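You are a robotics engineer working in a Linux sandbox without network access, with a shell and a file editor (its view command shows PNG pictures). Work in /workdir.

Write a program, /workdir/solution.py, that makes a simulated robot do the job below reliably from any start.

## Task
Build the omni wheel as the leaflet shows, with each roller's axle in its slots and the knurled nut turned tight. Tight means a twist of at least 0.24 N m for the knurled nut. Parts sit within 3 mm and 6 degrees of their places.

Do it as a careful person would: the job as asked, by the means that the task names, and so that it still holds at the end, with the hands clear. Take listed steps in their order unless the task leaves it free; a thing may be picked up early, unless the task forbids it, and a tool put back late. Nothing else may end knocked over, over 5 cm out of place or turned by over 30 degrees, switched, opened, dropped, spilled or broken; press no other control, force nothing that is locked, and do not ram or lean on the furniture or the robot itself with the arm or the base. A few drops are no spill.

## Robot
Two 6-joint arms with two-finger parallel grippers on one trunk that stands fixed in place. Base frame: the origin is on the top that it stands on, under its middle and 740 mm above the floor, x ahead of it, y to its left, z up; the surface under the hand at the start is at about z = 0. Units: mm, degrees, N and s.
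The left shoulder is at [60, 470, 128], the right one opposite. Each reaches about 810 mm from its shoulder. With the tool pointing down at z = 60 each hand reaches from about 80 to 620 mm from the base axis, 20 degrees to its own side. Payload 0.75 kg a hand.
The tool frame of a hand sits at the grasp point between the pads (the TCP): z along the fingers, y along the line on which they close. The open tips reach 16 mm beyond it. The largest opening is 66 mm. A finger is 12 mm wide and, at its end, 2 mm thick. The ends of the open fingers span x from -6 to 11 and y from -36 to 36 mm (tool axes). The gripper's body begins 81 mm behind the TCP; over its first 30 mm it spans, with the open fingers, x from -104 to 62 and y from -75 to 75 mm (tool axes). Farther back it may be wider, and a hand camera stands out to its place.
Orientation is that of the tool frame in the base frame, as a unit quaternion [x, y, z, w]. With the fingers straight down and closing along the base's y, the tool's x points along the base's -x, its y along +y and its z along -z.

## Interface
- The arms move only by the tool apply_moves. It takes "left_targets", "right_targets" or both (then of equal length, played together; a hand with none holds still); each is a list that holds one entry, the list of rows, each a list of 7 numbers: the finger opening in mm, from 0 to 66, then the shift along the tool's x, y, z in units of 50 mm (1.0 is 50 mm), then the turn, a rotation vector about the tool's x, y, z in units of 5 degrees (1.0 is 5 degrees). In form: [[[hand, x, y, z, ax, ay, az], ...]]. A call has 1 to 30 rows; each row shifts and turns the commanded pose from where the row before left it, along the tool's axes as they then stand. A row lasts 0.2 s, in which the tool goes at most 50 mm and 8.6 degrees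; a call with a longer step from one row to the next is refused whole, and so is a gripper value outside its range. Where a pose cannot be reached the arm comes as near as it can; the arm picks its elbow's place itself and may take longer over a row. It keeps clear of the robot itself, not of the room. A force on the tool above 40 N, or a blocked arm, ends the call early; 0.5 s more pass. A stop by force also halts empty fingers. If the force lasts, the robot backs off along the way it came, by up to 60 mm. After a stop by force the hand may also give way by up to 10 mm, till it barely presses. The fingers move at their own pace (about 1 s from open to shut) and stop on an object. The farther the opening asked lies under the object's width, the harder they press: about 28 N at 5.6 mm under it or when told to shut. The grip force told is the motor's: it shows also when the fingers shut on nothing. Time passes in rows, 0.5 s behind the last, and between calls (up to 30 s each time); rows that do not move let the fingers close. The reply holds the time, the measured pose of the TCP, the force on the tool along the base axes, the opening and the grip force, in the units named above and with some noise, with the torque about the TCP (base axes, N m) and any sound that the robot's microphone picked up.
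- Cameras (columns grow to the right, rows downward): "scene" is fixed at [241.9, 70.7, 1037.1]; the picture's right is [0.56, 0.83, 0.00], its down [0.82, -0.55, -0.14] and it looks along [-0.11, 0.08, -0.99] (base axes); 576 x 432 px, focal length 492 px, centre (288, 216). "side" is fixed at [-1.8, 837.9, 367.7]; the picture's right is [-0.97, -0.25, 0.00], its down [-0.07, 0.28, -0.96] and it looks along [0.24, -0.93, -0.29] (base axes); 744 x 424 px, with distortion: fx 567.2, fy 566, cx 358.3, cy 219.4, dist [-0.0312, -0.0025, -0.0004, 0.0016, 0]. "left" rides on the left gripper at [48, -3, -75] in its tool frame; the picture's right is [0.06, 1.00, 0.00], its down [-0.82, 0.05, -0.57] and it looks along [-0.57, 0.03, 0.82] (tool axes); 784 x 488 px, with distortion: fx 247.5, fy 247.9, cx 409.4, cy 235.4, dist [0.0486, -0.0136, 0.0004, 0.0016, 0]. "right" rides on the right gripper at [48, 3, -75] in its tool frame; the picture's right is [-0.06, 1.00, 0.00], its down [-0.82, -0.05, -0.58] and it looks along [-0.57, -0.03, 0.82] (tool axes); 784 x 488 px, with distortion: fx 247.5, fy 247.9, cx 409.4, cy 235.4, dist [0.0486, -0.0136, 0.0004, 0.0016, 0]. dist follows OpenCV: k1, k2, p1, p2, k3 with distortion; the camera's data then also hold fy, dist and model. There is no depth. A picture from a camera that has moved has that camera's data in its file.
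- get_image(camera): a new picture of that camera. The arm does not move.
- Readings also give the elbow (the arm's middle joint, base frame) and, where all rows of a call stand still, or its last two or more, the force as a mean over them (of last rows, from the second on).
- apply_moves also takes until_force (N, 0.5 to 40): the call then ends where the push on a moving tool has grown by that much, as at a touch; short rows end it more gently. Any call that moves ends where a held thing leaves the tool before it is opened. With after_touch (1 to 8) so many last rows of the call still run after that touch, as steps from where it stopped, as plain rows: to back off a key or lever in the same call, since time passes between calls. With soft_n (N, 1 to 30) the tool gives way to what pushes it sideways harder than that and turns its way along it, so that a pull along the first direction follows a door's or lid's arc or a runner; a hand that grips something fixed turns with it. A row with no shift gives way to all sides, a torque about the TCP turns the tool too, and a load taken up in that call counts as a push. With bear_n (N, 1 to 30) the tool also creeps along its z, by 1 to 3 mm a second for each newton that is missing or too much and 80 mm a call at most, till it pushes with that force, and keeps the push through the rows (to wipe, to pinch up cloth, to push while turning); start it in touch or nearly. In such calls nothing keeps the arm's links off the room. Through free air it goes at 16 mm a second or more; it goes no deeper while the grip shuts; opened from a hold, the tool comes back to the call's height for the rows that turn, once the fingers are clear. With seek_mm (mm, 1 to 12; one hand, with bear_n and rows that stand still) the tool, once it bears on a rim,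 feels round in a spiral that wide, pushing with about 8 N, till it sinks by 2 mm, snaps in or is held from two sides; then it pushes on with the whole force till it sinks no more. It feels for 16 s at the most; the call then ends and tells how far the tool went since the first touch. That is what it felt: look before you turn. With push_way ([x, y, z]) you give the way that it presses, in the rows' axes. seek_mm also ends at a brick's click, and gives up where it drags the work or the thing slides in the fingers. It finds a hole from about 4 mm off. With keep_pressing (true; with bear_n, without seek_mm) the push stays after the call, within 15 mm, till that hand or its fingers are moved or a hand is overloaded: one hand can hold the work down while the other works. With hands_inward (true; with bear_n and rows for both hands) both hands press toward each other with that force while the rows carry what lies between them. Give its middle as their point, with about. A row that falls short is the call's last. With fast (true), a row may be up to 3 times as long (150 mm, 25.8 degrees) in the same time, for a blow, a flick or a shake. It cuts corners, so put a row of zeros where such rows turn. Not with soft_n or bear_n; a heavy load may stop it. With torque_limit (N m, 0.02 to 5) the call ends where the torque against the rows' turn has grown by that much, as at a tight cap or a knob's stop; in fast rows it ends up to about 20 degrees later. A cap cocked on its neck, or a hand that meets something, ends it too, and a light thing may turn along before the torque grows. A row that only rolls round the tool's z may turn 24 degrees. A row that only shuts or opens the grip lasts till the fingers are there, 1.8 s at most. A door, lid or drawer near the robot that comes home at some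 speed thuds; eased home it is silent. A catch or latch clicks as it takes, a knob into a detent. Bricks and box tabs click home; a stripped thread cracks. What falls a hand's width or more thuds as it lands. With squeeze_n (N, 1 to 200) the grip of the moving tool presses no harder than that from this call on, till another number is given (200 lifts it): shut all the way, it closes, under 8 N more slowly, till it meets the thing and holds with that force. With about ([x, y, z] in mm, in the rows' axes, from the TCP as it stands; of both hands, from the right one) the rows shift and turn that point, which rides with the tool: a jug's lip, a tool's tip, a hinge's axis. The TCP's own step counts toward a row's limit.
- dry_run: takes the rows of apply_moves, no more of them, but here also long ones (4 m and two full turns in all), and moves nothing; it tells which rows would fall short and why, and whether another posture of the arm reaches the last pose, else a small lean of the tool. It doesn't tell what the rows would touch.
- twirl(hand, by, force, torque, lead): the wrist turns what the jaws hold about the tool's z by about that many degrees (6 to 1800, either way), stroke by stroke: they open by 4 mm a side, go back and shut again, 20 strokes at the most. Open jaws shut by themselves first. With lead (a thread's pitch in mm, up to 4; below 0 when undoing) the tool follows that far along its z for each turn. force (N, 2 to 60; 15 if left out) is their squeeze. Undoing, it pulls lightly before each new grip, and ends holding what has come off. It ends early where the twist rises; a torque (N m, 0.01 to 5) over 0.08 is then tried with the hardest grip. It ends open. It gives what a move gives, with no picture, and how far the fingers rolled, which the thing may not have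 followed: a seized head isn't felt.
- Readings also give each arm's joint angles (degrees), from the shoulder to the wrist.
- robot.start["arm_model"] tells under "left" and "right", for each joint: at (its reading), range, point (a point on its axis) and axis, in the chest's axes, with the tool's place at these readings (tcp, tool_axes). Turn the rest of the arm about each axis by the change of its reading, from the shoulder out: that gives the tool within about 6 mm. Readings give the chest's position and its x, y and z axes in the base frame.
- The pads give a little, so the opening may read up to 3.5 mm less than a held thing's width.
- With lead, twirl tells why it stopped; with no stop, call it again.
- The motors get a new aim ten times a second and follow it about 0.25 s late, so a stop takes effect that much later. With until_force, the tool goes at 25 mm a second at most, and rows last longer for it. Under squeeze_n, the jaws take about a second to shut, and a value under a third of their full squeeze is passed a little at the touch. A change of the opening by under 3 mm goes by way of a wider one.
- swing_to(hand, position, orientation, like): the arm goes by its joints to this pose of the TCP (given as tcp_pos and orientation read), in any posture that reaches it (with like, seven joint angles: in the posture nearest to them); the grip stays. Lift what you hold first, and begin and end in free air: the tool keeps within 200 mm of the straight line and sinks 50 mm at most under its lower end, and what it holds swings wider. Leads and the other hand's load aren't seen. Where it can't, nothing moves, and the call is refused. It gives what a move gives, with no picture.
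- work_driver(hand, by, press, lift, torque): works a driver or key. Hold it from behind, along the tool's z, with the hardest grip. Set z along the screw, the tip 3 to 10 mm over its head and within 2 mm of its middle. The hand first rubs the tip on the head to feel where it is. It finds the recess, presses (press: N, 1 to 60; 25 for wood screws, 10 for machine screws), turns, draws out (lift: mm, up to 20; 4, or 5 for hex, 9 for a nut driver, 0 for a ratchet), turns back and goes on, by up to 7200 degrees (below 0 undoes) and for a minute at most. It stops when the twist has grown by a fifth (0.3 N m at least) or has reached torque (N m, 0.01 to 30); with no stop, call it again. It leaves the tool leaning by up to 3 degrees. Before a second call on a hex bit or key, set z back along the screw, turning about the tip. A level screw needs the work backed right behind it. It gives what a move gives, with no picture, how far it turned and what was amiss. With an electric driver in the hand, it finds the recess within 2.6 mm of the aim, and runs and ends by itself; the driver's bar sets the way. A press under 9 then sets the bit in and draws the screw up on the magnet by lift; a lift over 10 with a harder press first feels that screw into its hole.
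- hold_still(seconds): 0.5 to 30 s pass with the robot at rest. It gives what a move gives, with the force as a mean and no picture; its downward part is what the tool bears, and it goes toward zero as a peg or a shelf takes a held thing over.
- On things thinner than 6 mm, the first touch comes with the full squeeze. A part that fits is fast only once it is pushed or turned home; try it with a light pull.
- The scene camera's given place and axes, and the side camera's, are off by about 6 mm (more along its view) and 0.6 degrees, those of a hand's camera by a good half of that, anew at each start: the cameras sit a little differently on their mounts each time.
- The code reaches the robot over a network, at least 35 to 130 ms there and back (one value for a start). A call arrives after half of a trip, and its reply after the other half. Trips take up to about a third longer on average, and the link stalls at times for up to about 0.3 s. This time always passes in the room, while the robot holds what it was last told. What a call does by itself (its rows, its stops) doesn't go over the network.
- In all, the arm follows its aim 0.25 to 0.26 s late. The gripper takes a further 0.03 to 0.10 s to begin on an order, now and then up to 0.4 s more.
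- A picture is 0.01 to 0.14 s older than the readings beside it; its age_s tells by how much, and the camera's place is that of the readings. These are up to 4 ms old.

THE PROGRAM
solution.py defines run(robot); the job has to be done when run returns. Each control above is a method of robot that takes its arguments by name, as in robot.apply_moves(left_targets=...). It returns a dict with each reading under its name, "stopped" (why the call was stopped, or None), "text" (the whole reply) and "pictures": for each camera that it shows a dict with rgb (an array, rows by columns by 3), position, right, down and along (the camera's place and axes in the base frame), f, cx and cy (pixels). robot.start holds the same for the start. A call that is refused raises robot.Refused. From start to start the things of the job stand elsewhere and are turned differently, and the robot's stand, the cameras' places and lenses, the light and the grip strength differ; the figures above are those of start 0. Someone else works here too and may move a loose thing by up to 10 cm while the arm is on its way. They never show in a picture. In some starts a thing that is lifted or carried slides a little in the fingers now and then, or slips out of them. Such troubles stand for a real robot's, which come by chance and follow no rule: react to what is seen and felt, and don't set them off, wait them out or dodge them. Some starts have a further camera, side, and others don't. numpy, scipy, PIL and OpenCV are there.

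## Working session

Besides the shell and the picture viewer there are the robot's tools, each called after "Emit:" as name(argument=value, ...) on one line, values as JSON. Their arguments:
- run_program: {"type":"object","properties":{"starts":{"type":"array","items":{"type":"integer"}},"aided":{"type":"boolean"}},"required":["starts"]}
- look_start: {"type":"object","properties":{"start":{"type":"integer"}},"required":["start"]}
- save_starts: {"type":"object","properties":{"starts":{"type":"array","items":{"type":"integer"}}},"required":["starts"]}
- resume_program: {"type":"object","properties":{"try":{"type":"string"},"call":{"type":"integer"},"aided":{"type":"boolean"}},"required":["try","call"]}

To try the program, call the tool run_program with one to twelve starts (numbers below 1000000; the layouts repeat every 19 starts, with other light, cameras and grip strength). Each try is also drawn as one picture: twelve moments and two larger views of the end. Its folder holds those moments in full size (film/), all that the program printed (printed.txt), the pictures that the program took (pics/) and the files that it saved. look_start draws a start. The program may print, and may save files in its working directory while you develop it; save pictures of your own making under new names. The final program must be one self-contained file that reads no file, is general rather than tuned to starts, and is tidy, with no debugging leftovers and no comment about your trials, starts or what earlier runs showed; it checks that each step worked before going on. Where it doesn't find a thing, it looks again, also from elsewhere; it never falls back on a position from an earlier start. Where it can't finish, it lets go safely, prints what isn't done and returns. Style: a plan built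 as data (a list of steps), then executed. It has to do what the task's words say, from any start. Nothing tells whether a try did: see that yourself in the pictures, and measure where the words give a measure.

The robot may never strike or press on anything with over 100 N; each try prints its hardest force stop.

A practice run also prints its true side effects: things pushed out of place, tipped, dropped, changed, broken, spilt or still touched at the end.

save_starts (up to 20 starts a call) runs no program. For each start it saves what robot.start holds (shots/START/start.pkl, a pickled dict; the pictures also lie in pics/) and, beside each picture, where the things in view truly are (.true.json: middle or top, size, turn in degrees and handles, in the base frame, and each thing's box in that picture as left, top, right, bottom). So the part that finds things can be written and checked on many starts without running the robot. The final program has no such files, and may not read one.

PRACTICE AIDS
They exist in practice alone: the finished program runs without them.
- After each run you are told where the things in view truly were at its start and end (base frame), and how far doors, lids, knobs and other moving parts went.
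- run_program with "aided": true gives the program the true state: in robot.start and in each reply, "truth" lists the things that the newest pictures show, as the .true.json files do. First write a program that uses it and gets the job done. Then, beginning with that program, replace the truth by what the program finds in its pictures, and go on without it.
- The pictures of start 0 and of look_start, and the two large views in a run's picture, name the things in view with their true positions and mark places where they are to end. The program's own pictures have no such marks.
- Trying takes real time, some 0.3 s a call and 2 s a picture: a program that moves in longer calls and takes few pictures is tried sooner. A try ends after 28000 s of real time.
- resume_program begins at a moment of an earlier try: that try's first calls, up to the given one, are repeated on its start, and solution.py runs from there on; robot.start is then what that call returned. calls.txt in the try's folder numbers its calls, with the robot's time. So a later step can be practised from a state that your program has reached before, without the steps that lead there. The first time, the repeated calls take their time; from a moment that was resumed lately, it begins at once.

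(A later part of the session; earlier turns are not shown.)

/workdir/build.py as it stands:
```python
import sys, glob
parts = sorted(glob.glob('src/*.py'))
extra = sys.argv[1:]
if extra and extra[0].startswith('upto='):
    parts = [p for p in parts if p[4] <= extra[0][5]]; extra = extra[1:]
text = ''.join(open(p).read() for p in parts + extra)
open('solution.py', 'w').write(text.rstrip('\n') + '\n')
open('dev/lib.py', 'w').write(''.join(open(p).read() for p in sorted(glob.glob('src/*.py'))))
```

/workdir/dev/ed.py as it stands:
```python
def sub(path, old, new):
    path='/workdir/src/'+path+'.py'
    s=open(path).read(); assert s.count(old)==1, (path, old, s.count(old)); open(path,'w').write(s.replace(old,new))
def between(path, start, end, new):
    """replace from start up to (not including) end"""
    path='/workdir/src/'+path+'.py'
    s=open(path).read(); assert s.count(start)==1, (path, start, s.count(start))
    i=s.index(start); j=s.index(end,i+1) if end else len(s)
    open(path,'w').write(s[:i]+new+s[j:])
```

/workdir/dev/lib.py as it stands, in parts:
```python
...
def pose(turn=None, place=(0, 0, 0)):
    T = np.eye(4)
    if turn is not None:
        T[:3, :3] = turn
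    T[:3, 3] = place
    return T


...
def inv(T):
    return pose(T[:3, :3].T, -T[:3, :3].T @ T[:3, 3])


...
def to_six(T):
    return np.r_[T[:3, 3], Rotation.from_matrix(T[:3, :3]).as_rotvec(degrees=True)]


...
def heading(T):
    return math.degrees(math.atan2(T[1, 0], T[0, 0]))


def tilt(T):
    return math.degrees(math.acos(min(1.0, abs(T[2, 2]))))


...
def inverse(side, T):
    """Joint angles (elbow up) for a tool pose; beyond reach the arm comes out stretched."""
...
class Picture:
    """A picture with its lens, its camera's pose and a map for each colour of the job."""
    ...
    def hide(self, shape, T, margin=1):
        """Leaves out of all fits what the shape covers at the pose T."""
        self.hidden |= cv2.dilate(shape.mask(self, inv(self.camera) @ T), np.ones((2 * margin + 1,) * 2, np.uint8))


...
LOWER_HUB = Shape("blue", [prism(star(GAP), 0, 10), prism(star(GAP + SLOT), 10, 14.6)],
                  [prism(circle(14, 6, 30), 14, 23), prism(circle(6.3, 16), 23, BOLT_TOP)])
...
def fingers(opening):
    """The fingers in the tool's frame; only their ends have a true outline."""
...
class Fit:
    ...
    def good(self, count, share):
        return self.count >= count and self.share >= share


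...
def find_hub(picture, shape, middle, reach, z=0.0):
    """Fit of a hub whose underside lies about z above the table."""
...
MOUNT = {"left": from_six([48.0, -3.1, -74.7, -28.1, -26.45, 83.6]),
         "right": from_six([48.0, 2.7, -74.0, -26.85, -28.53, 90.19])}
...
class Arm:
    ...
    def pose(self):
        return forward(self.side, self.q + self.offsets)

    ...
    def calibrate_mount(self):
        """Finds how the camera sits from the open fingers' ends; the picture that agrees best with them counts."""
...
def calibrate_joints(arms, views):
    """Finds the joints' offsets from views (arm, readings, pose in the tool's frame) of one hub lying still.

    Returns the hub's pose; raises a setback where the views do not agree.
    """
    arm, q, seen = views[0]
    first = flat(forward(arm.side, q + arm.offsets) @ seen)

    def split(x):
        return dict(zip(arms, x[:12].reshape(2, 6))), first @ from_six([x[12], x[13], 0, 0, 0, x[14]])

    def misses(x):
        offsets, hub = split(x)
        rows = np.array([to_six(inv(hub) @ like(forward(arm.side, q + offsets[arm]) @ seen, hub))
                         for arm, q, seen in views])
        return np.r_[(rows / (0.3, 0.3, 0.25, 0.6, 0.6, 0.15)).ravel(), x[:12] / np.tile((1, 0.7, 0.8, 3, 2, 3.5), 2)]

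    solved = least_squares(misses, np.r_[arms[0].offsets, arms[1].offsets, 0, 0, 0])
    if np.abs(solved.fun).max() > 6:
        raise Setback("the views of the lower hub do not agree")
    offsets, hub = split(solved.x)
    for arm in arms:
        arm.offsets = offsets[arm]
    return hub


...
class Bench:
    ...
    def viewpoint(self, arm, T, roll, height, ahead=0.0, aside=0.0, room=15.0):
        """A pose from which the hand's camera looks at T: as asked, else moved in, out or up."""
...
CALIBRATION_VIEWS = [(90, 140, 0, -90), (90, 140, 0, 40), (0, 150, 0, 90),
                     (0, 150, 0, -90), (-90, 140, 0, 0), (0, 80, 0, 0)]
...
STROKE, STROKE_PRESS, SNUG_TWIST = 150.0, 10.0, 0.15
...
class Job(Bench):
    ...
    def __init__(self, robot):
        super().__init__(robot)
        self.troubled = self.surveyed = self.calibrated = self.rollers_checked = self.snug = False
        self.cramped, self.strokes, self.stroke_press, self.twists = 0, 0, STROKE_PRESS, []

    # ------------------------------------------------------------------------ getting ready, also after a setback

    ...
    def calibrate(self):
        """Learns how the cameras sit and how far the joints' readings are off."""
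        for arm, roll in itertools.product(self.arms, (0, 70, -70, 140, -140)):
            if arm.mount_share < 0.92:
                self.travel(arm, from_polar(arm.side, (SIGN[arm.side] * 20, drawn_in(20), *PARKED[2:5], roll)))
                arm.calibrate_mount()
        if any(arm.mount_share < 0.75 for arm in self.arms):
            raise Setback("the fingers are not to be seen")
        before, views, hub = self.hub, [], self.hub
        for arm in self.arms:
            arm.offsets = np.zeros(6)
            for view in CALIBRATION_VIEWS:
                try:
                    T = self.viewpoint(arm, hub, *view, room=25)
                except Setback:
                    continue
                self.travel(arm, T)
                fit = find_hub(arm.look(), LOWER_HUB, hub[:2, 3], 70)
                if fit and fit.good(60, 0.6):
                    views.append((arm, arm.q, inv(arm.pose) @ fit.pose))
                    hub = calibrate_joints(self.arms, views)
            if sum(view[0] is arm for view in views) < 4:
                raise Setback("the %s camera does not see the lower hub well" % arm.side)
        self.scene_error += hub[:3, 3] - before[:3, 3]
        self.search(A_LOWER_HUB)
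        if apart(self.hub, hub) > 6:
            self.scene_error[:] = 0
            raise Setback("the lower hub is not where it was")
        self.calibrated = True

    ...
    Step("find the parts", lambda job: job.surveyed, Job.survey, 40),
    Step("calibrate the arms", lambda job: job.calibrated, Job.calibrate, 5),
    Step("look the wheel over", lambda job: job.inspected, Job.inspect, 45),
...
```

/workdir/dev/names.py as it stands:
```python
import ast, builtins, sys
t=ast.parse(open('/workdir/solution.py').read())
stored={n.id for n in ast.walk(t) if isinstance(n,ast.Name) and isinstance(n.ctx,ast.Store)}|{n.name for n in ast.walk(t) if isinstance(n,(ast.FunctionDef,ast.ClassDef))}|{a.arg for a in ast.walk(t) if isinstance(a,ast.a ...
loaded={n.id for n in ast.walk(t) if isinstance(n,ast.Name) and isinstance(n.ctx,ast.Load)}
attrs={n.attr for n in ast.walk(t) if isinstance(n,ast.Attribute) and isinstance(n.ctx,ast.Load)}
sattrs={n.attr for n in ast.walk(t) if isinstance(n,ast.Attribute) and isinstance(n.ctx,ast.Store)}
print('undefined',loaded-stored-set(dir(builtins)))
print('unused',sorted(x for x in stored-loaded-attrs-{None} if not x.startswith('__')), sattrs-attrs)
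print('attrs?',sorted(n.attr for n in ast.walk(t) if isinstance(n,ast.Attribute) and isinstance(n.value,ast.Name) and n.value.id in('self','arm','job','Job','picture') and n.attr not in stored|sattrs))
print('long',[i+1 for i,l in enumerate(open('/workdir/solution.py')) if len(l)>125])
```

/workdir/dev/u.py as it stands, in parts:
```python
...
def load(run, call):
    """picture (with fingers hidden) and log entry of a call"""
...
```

View /tmp/a.png

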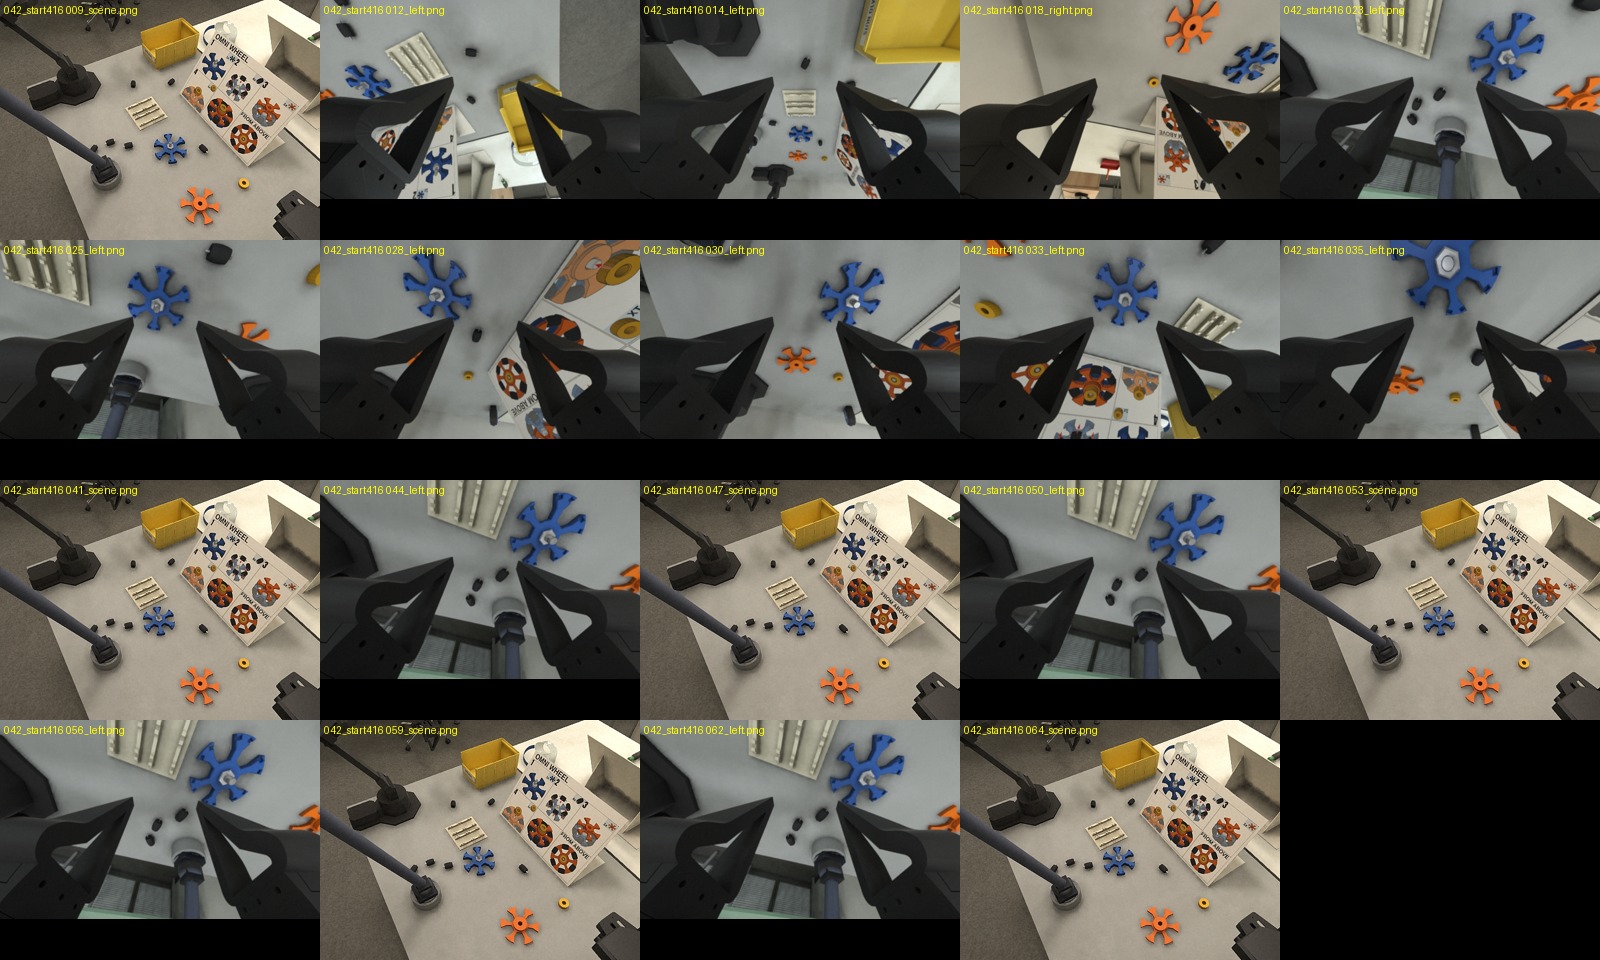

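```bash
cd /workdir/dev; cat ../runs/042_start416/pics/044_left.json | head -c 900; echo; cat > t_cal.py <<'E'
from u import *
import lib
def data_of(f):
    data=json.load(open(f[:-4]+'.json')); data=data.get('camera',data); data['rgb']=np.array(Image.open(f).convert('RGB')); return data
class FakeArm(Arm):
    def __init__(s,side): s.side=side; s.mount,s.mount_share=MOUNT[side],0.; s.offsets=np.zeros(6); s.opening=66.
    def at(s,f):
        s.data=data_of(f); s.q=inverse(s.side,Picture(s.data).camera@inv(MOUNT[s.side]))
    def look(s):
        p=Picture(s.data,s.pose@s.mount); p.hide(fingers(s.opening),s.pose); return p
if __name__=='__main__':
  for st,mp,seqs in ((416,(12,14),[((247,-18),(23,25,28,30,33,35)),((228,33),(44,)),((228,33),(62,))]),(414,(11,14),[((364,-10),(22,24,27,29,32,34)),((402,57),(43,45,48)),((402,57),(73,75,77))])):
    d='/workdir/runs/042_start%d/pics/%%03d_left.png'%st
    L,R=FakeArm('left'),FakeArm('right')
    for n in mp: L.at(d%n); L.calibrate_mount(); print('mount',to_six(L.mount),L.mount_share)
    for place,seq in seqs:
        L.offsets=np.zeros(6); views=[]
        for n in seq:
            L.at(d%n); f=find_hub(L.look(),LOWER_HUB,place,70)
            print(st,n,'q',L.q.round(),f and (f.pose[:3,3],round(heading(f.pose),1),round(tilt(f.pose),1),f.count,round(f.share,2)),end=' ')
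            if f and f.good(60,.6):
                views.append((L,L.q,inv(L.pose)@f.pose))
                try: h=calibrate_joints([L,R],views); print('->',h[:2,3],L.offsets)
                except Setback as e: print(e)
            else: print()
E
python3 t_cal.py
```

```text
{"position": [231.8, 138.6, 213.3], "right": [0.3984, -0.9173, -0.0005], "down": [-0.7516, -0.3267, 0.573], "along": [-0.5257, -0.2279, -0.8196], "f": 247.5, "cx": 409.4, "cy": 235.4, "fy": 247.9, "dist": [0.0486, -0.0136, 0.0004, 0.0016, 0], "model": "radial", "age_s": 0.043}
mount [ 52.61  -2.07 -77.67 -28.38 -26.13  83.43] 0.8676470588235294
mount [ 52.75  -2.22 -77.51 -28.53 -26.15  83.4 ] 0.920863309352518
416 23 q [ 70.  15.  87.   0.  78. -90.] (array([254.23, -29.65,   5.24]), 41.5, 2.5, 424, 0.95) -> [247.35 -18.15] [-0.    0.06  0.15  0.47  2.03  0.02]
416 25 q [ 69.  42.  44.  -1.  93. -90.] (array([237.  , -23.43,  -0.84]), 41.4, 0.7, 383, 0.76) -> [239.23 -18.93] [-0.   -0.11  0.32  0.08  2.34 -5.26]
416 28 q [60. 37. 49.  0. 91. -5.] (array([239.58, -18.22,  -0.16]), 36.1, 0.4, 390, 0.89) -> [238.81 -18.87] [-0.   -0.13  0.35  0.19  2.34 -5.12]
416 30 q [80. 37. 50. -0. 91. 15.] (array([239.73, -18.03,  -0.11]), 36.3, 0.4, 368, 0.9) -> [239.61 -19.56] [-0.   -0.21  0.48  0.15  2.06 -5.14]
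416 33 q [70. 35. 55.  0. 88. 95.] (array([239.14, -18.7 ,   0.58]), 36.3, 1.0, 421, 0.76) -> [239.68 -19.43] [ 0.   -0.2   0.49  0.13  2.03 -5.14]
416 35 q [70. 37. 64. -0. 78.  5.] (array([221.14,  30.91,   0.08]), 36.4, 0.2, 406, 0.8) the views of the lower hub do not agree
416 44 q [ 70.   5. 101.  -0.  74. -90.] (array([235.35,  20.48,   4.91]), 41.4, 2.7, 421, 0.93) the views of the lower hub do not agree
416 62 q [ 70.   5. 101.   0.  74. -90.] (array([235.57,  20.48,   4.98]), 41.5, 2.5, 410, 0.92) the views of the lower hub do not agree
mount [ 46.69  -5.27 -74.89 -28.34 -26.43  83.47] 0.9182389937106918
mount [ 46.67  -5.34 -74.82 -28.35 -26.43  83.42] 0.9533333333333334
414 22 q [ 58.  25.  71.   0.  84. -90.] (array([357.35,  -5.62,  -1.28]), 19.3, 1.9, 409, 0.92) -> [367.64  -6.7 ] [-0.    0.05 -0.02 -1.42 -1.07  0.06]
414 24 q [ 57.  36.  53.   1.  92. -90.] (array([368.31,  -6.03,  -0.27]), 19.1, 0.1, 449, 0.86) -> [368.23  -4.69] [ 0.   -0.12  0.22 -1.38 -1.05  1.29]
414 27 q [ 47.  39.  46.   1.  97. -11.] (array([368.71,  -4.76,   0.23]), 20.3, 0.2, 264, 0.92) -> [368.67  -3.6 ] [ 0.   -0.11  0.19 -1.54 -0.9   1.25]
414 29 q [67. 39. 46.  1. 96.  8.] (array([369.38,  -2.86,  -0.52]), 20.3, 0.4, 286, 0.87) -> [370.08  -3.88] [ 0.   -0.18  0.31 -1.67 -1.17  1.29]
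414 32 q [57. 37. 52.  2. 92. 89.] (array([369.59,  -3.13,   0.08]), 20.4, 0.8, 452, 0.84) -> [370.1  -3.8] [ 0.   -0.2   0.37 -1.68 -1.24  1.3 ]
414 34 q [57. 43. 53.  2. 86. -1.] (array([408.16,  62.96,   0.22]), 24.3, 0.3, 513, 0.94) the views of the lower hub do not agree
414 43 q [ 51.  19.  81.  -0.  80. -90.] (array([395.41,  59.68,  -1.14]), 23.3, 1.8, 423, 0.91) -> [395.41  59.68] [0. 0. 0. 0. 0. 0.]
414 45 q [ 51.  37.  52.   0.  92. -90.] (array([396.35,  60.31,  -0.07]), 23.0, 1.5, 449, 0.75) -> [395.41  59.68] [0. 0. 0. 0. 0. 0.]
414 48 q [ 41.  40.  44.   0.  96. -10.] (array([395.29,  60.65,   2.82]), 22.8, 1.6, 420, 0.89) the views of the lower hub do not agree
414 73 q [ 51.  19.  81.  -0.  80. -90.] (array([395.4 ,  59.6 ,  -1.24]), 23.4, 1.8, 432, 0.93) -> [395.4  59.6] [0. 0. 0. 0. 0. 0.]
414 75 q [ 51.  37.  51.  -0.  92. -90.] (array([396.35,  60.4 ,  -0.01]), 22.9, 1.5, 436, 0.75) -> [395.4  59.6] [0. 0. 0. 0. 0. 0.]
414 77 q [41. 40. 45.  0. 96. -9.] (array([395.17,  60.74,   2.79]), 22.9, 1.7, 412, 0.89) the views of the lower hub do not agree
```

```bash
cd /workdir/dev; python3 - <<'E'
from t_cal import *
d='/workdir/runs/042_start416/pics/%03d_left.png'
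L,R=FakeArm('left'),FakeArm('right')
L.at(d%14); L.calibrate_mount(); L.at(d%23); f=find_hub(L.look(),LOWER_HUB,(247,-18),70)
calibrate_joints([L,R],[(L,L.q,inv(L.pose)@f.pose)]); print('right offsets after a left-only solve: %.1e'%np.abs(R.offsets).max())
E
python3 - <<'E'
from ed import *
sub('e_arm','''    solved = least_squares(misses, np.r_[arms[0].offsets, arms[1].offsets, 0, 0, 0])
''','''    solved = least_squares(misses, np.zeros(15))
''')
sub('g_job','''        self.cramped, self.strokes, self.stroke_press, self.twists = 0, 0, STROKE_PRESS, []
''','''        self.cramped, self.strokes, self.stroke_press, self.twists = 0, 0, STROKE_PRESS, []
        self.view_turns = itertools.cycle((0, 15, -15, 30, -30))
''')
sub('g_job','''        """Learns how the cameras sit and how far the joints' readings are off."""
''','''        """Learns how the cameras sit and how far the joints' readings are off; each try has views of its own."""
''')
sub('g_job','''        before, views, hub = self.hub, [], self.hub
''','''        before, views, hub, turn = self.hub, [], self.hub, next(self.view_turns)
''')
sub('g_job','''            for view in CALIBRATION_VIEWS:
                try:
                    T = self.viewpoint(arm, hub, *view, room=25)
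''','''            for roll, *view in CALIBRATION_VIEWS:
                try:
                    T = self.viewpoint(arm, hub, roll + turn, *view, room=25)
''')
sub('h_plan','Job.calibrate, 5)','Job.calibrate, 8)')
E
cd ..; python3 build.py; cd dev; python3 t_cal.py | cut -c1-170; cd ..; ls runs/042_start417/pics | grep png | tr '\n' ' ' | cut -c1-1300
```

```text
right offsets after a left-only solve: 2.8e-16
mount [ 52.61  -2.07 -77.67 -28.38 -26.13  83.43] 0.8676470588235294
mount [ 52.75  -2.22 -77.51 -28.53 -26.15  83.4 ] 0.920863309352518
416 23 q [ 70.  15.  87.   0.  78. -90.] (array([254.23, -29.65,   5.24]), 41.5, 2.5, 424, 0.95) -> [247.35 -18.15] [-0.    0.06  0.15  0.47  2.03  0.02]
416 25 q [ 69.  42.  44.  -1.  93. -90.] (array([237.  , -23.43,  -0.84]), 41.4, 0.7, 383, 0.76) -> [239.23 -18.93] [ 0.   -0.11  0.32  0.08  2.34 -5.26]
416 28 q [60. 37. 49.  0. 91. -5.] (array([239.58, -18.21,  -0.15]), 36.1, 0.4, 389, 0.89) -> [238.83 -18.86] [-0.   -0.13  0.35  0.19  2.34 -5.11]
416 30 q [80. 37. 50. -0. 91. 15.] (array([239.76, -18.02,  -0.15]), 36.3, 0.5, 369, 0.9) -> [239.69 -19.53] [-0.   -0.21  0.49  0.14  2.06 -5.13]
416 33 q [70. 35. 55.  0. 88. 95.] (array([239.21, -18.67,   0.6 ]), 36.3, 1.0, 424, 0.77) -> [239.75 -19.4 ] [-0.   -0.2   0.49  0.12  2.03 -5.13]
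416 35 q [70. 37. 64. -0. 78.  5.] (array([221.18,  30.93,   0.1 ]), 36.4, 0.2, 402, 0.79) the views of the lower hub do not agree
416 44 q [ 70.   5. 101.  -0.  74. -90.] (array([235.35,  20.48,   4.91]), 41.4, 2.7, 421, 0.93) -> [228.6   33.13] [-0.    0.01  0.1   0.4   2.3   0.  ]
416 62 q [ 70.   5. 101.   0.  74. -90.] (array([235.57,  20.48,   4.98]), 41.5, 2.5, 410, 0.92) -> [229.06  32.49] [-0.    0.04  0.12  0.38  2.13  0.02]
mount [ 46.69  -5.27 -74.89 -28.34 -26.43  83.47] 0.9182389937106918
mount [ 46.67  -5.34 -74.82 -28.35 -26.43  83.42] 0.9533333333333334
414 22 q [ 58.  25.  71.   0.  84. -90.] (array([357.35,  -5.62,  -1.28]), 19.3, 1.9, 409, 0.92) -> [367.64  -6.7 ] [-0.    0.05 -0.02 -1.42 -1.07  0.06]
414 24 q [ 57.  36.  53.   1.  92. -90.] (array([368.31,  -6.03,  -0.27]), 19.1, 0.1, 449, 0.86) -> [368.23  -4.69] [ 0.   -0.12  0.22 -1.38 -1.05  1.29]
414 27 q [ 47.  39.  46.   1.  97. -11.] (array([368.71,  -4.76,   0.23]), 20.4, 0.2, 267, 0.93) -> [368.64  -3.6 ] [ 0.   -0.11  0.19 -1.53 -0.89  1.25]
414 29 q [67. 39. 46.  1. 96.  8.] (array([369.36,  -2.86,  -0.55]), 20.2, 0.4, 288, 0.88) -> [370.1   -3.85] [-0.   -0.18  0.31 -1.67 -1.17  1.29]
414 32 q [57. 37. 52.  2. 92. 89.] (array([369.6 ,  -3.1 ,   0.07]), 20.4, 0.8, 463, 0.85) -> [370.11  -3.76] [-0.   -0.2   0.37 -1.68 -1.23  1.3 ]
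414 34 q [57. 43. 53.  2. 86. -1.] (array([408.17,  62.99,   0.25]), 24.3, 0.3, 512, 0.94) the views of the lower hub do not agree
414 43 q [ 51.  19.  81.  -0.  80. -90.] (array([395.41,  59.68,  -1.14]), 23.3, 1.8, 423, 0.91) -> [405.1   59.45] [-0.    0.06 -0.   -1.32 -1.08  0.06]
414 45 q [ 51.  37.  52.   0.  92. -90.] (array([406.31,  60.4 ,  -0.43]), 23.0, 0.2, 448, 0.75) -> [405.34  61.56] [-0.   -0.    0.04 -1.31 -0.85  1.14]
414 48 q [ 41.  40.  44.   0.  96. -10.] (array([405.44,  61.85,   0.58]), 24.1, 0.3, 418, 0.89) -> [406.69  62.49] [ 0.   -0.    0.06 -1.56 -0.9   1.35]
414 73 q [ 51.  19.  81.  -0.  80. -90.] (array([395.4 ,  59.6 ,  -1.24]), 23.4, 1.8, 432, 0.93) -> [405.13  59.33] [-0.    0.06 -0.01 -1.32 -1.08  0.07]
414 75 q [ 51.  37.  51.  -0.  92. -90.] (array([406.34,  60.46,  -0.3 ]), 23.0, 0.2, 436, 0.75) -> [405.78  61.42] [ 0.   -0.04  0.1  -1.34 -0.97  1.24]
414 77 q [41. 40. 45.  0. 96. -9.] (array([405.85,  61.69,   0.47]), 24.2, 0.2, 411, 0.89) -> [406.89  62.24] [ 0.   -0.04  0.13 -1.55 -1.02  1.42]
000_left.png 000_right.png 000_scene.png 000_side.png 009_scene.png 012_left.png 014_left.png 018_right.png 023_left.png 025_left.png 028_left.png 030_left.png 033_left.png 035_left.png 039_right.png 044_right.png 049_right.png 052_right.png 054_right.png 057_right.png 060_scene.png 063_left.png 070_left.png 084_left.png 086_left.png 088_left.png 101_left.png 109_left.png 122_left.png 124_left.png 126_left.png 139_left.png 146_left.png 160_left.png 162_left.png 164_left.png 177_left.png 183_left.png 195_left.png 197_left.png 200_left.png 212_left.png 218_left.png 230_left.png 232_left.png 235_left.png 246_left.png 253_left.png 255_scene.png 257_left.png 259_scene.png 261_left.png 263_left.png 265_left.png 267_left.png 271_right.png 273_right.png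 275_right.png 277_right.png 281_left.png 283_left.png 285_left.png 288_right.png 291_right.png 293_right.png 296_left.png 298_left.png 300_left.png 303_left.png 307_right.png 309_right.png 311_right.png 314_right.png 316_scene.png 318_left.png 327_left.png 332_left.png 347_left.png 350_left.png 365_left.png 377_left.png 380_left.png 382_left.png 393_left.png 395_left.png 399_right.png 410_right.png 412_right.png 415_right.png 431_right.png 433_right.png 445_right.png 448_right.png 450_right.png 461_right.png 467_left.png 473_left.png 479_
```

```bash
cd /workdir; ls; ls dev; wc -l src/* solution.py
```

```text
build.py
dev
keep
pics
runs
shots
solution.py
src
start0
v
an10.py
an15.py
an26.py
an28.py
an6.py
an6b.py
an6c.py
an6d.py
an7.py
an8.py
an9.py
base.py
calib_views.pkl
d15.pkl
debug.py
drops.py
ed.py
fing.py
fit_lower.py
fit_roller.py
fit_upper.py
hand.py
hand2.py
hv.py
hv2.py
hv3.py
hv4.py
lay.py
leaf.py
leaf2.py
lib.py
lower.pkl
mock.py
mont.py
names.py
out6.pkl
pole.py
rect.py
scene_fits.pkl
sheet.py
show.py
slots.pkl
sol024.py
stat.py
stress.py
t1.py
t10.py
t11.py
t12.py
t13.py
t14.py
t2.py
t3.py
t4.py
t5.py
t6.py
t7.py
t8.py
t9.py
t_a.py
t_c.py
t_cal.py
t_calib.py
t_common.py
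t_data.py
t_e.py
t_f.py
t_fn.py
t_h.py
t_kp.py
t_l.py
t_land.py
t_land2.py
t_land3.py
t_margin.py
t_n1.py
t_n2.py
t_n3.py
t_n4.py
t_n5.py
t_nut.py
t_nut2.py
t_nut3.py
t_nutsee.py
t_r5.py
t_r6.py
t_r7.py
t_roll.py
t_rt.py
t_sc.py
t_state.py
t_tol.py
t_top.py
t_v.py
t_view.py
t_walk.py
t_wb.py
t_x.py
tdet.py
tdet2.py
tdet3.py
tnut.py
tplan.py
u.py
upper.pkl
v.png
v1.png
v1.py
v2.py
v3.py
vis0.py
   173 src/a_geometry.py
   308 src/b_vision.py
   178 src/c_search.py
   186 src/d_room.py
   304 src/e_arm.py
   382 src/f_bench.py
   501 src/g_job.py
    37 src/h_plan.py
  2069 solution.py
  4138 total
```

```bash
cd /workdir; python3 build.py; python3 dev/names.py; mkdir -p /tmp/mk; cd /tmp/mk; timeout 500 python3 /workdir/dev/mock.py 300 301 /workdir/solution.py 2>&1 | tail -30
```

```text
undefined set()
unused ['_', 'run'] set()
attrs? []
long []
ok 1 of 1
```

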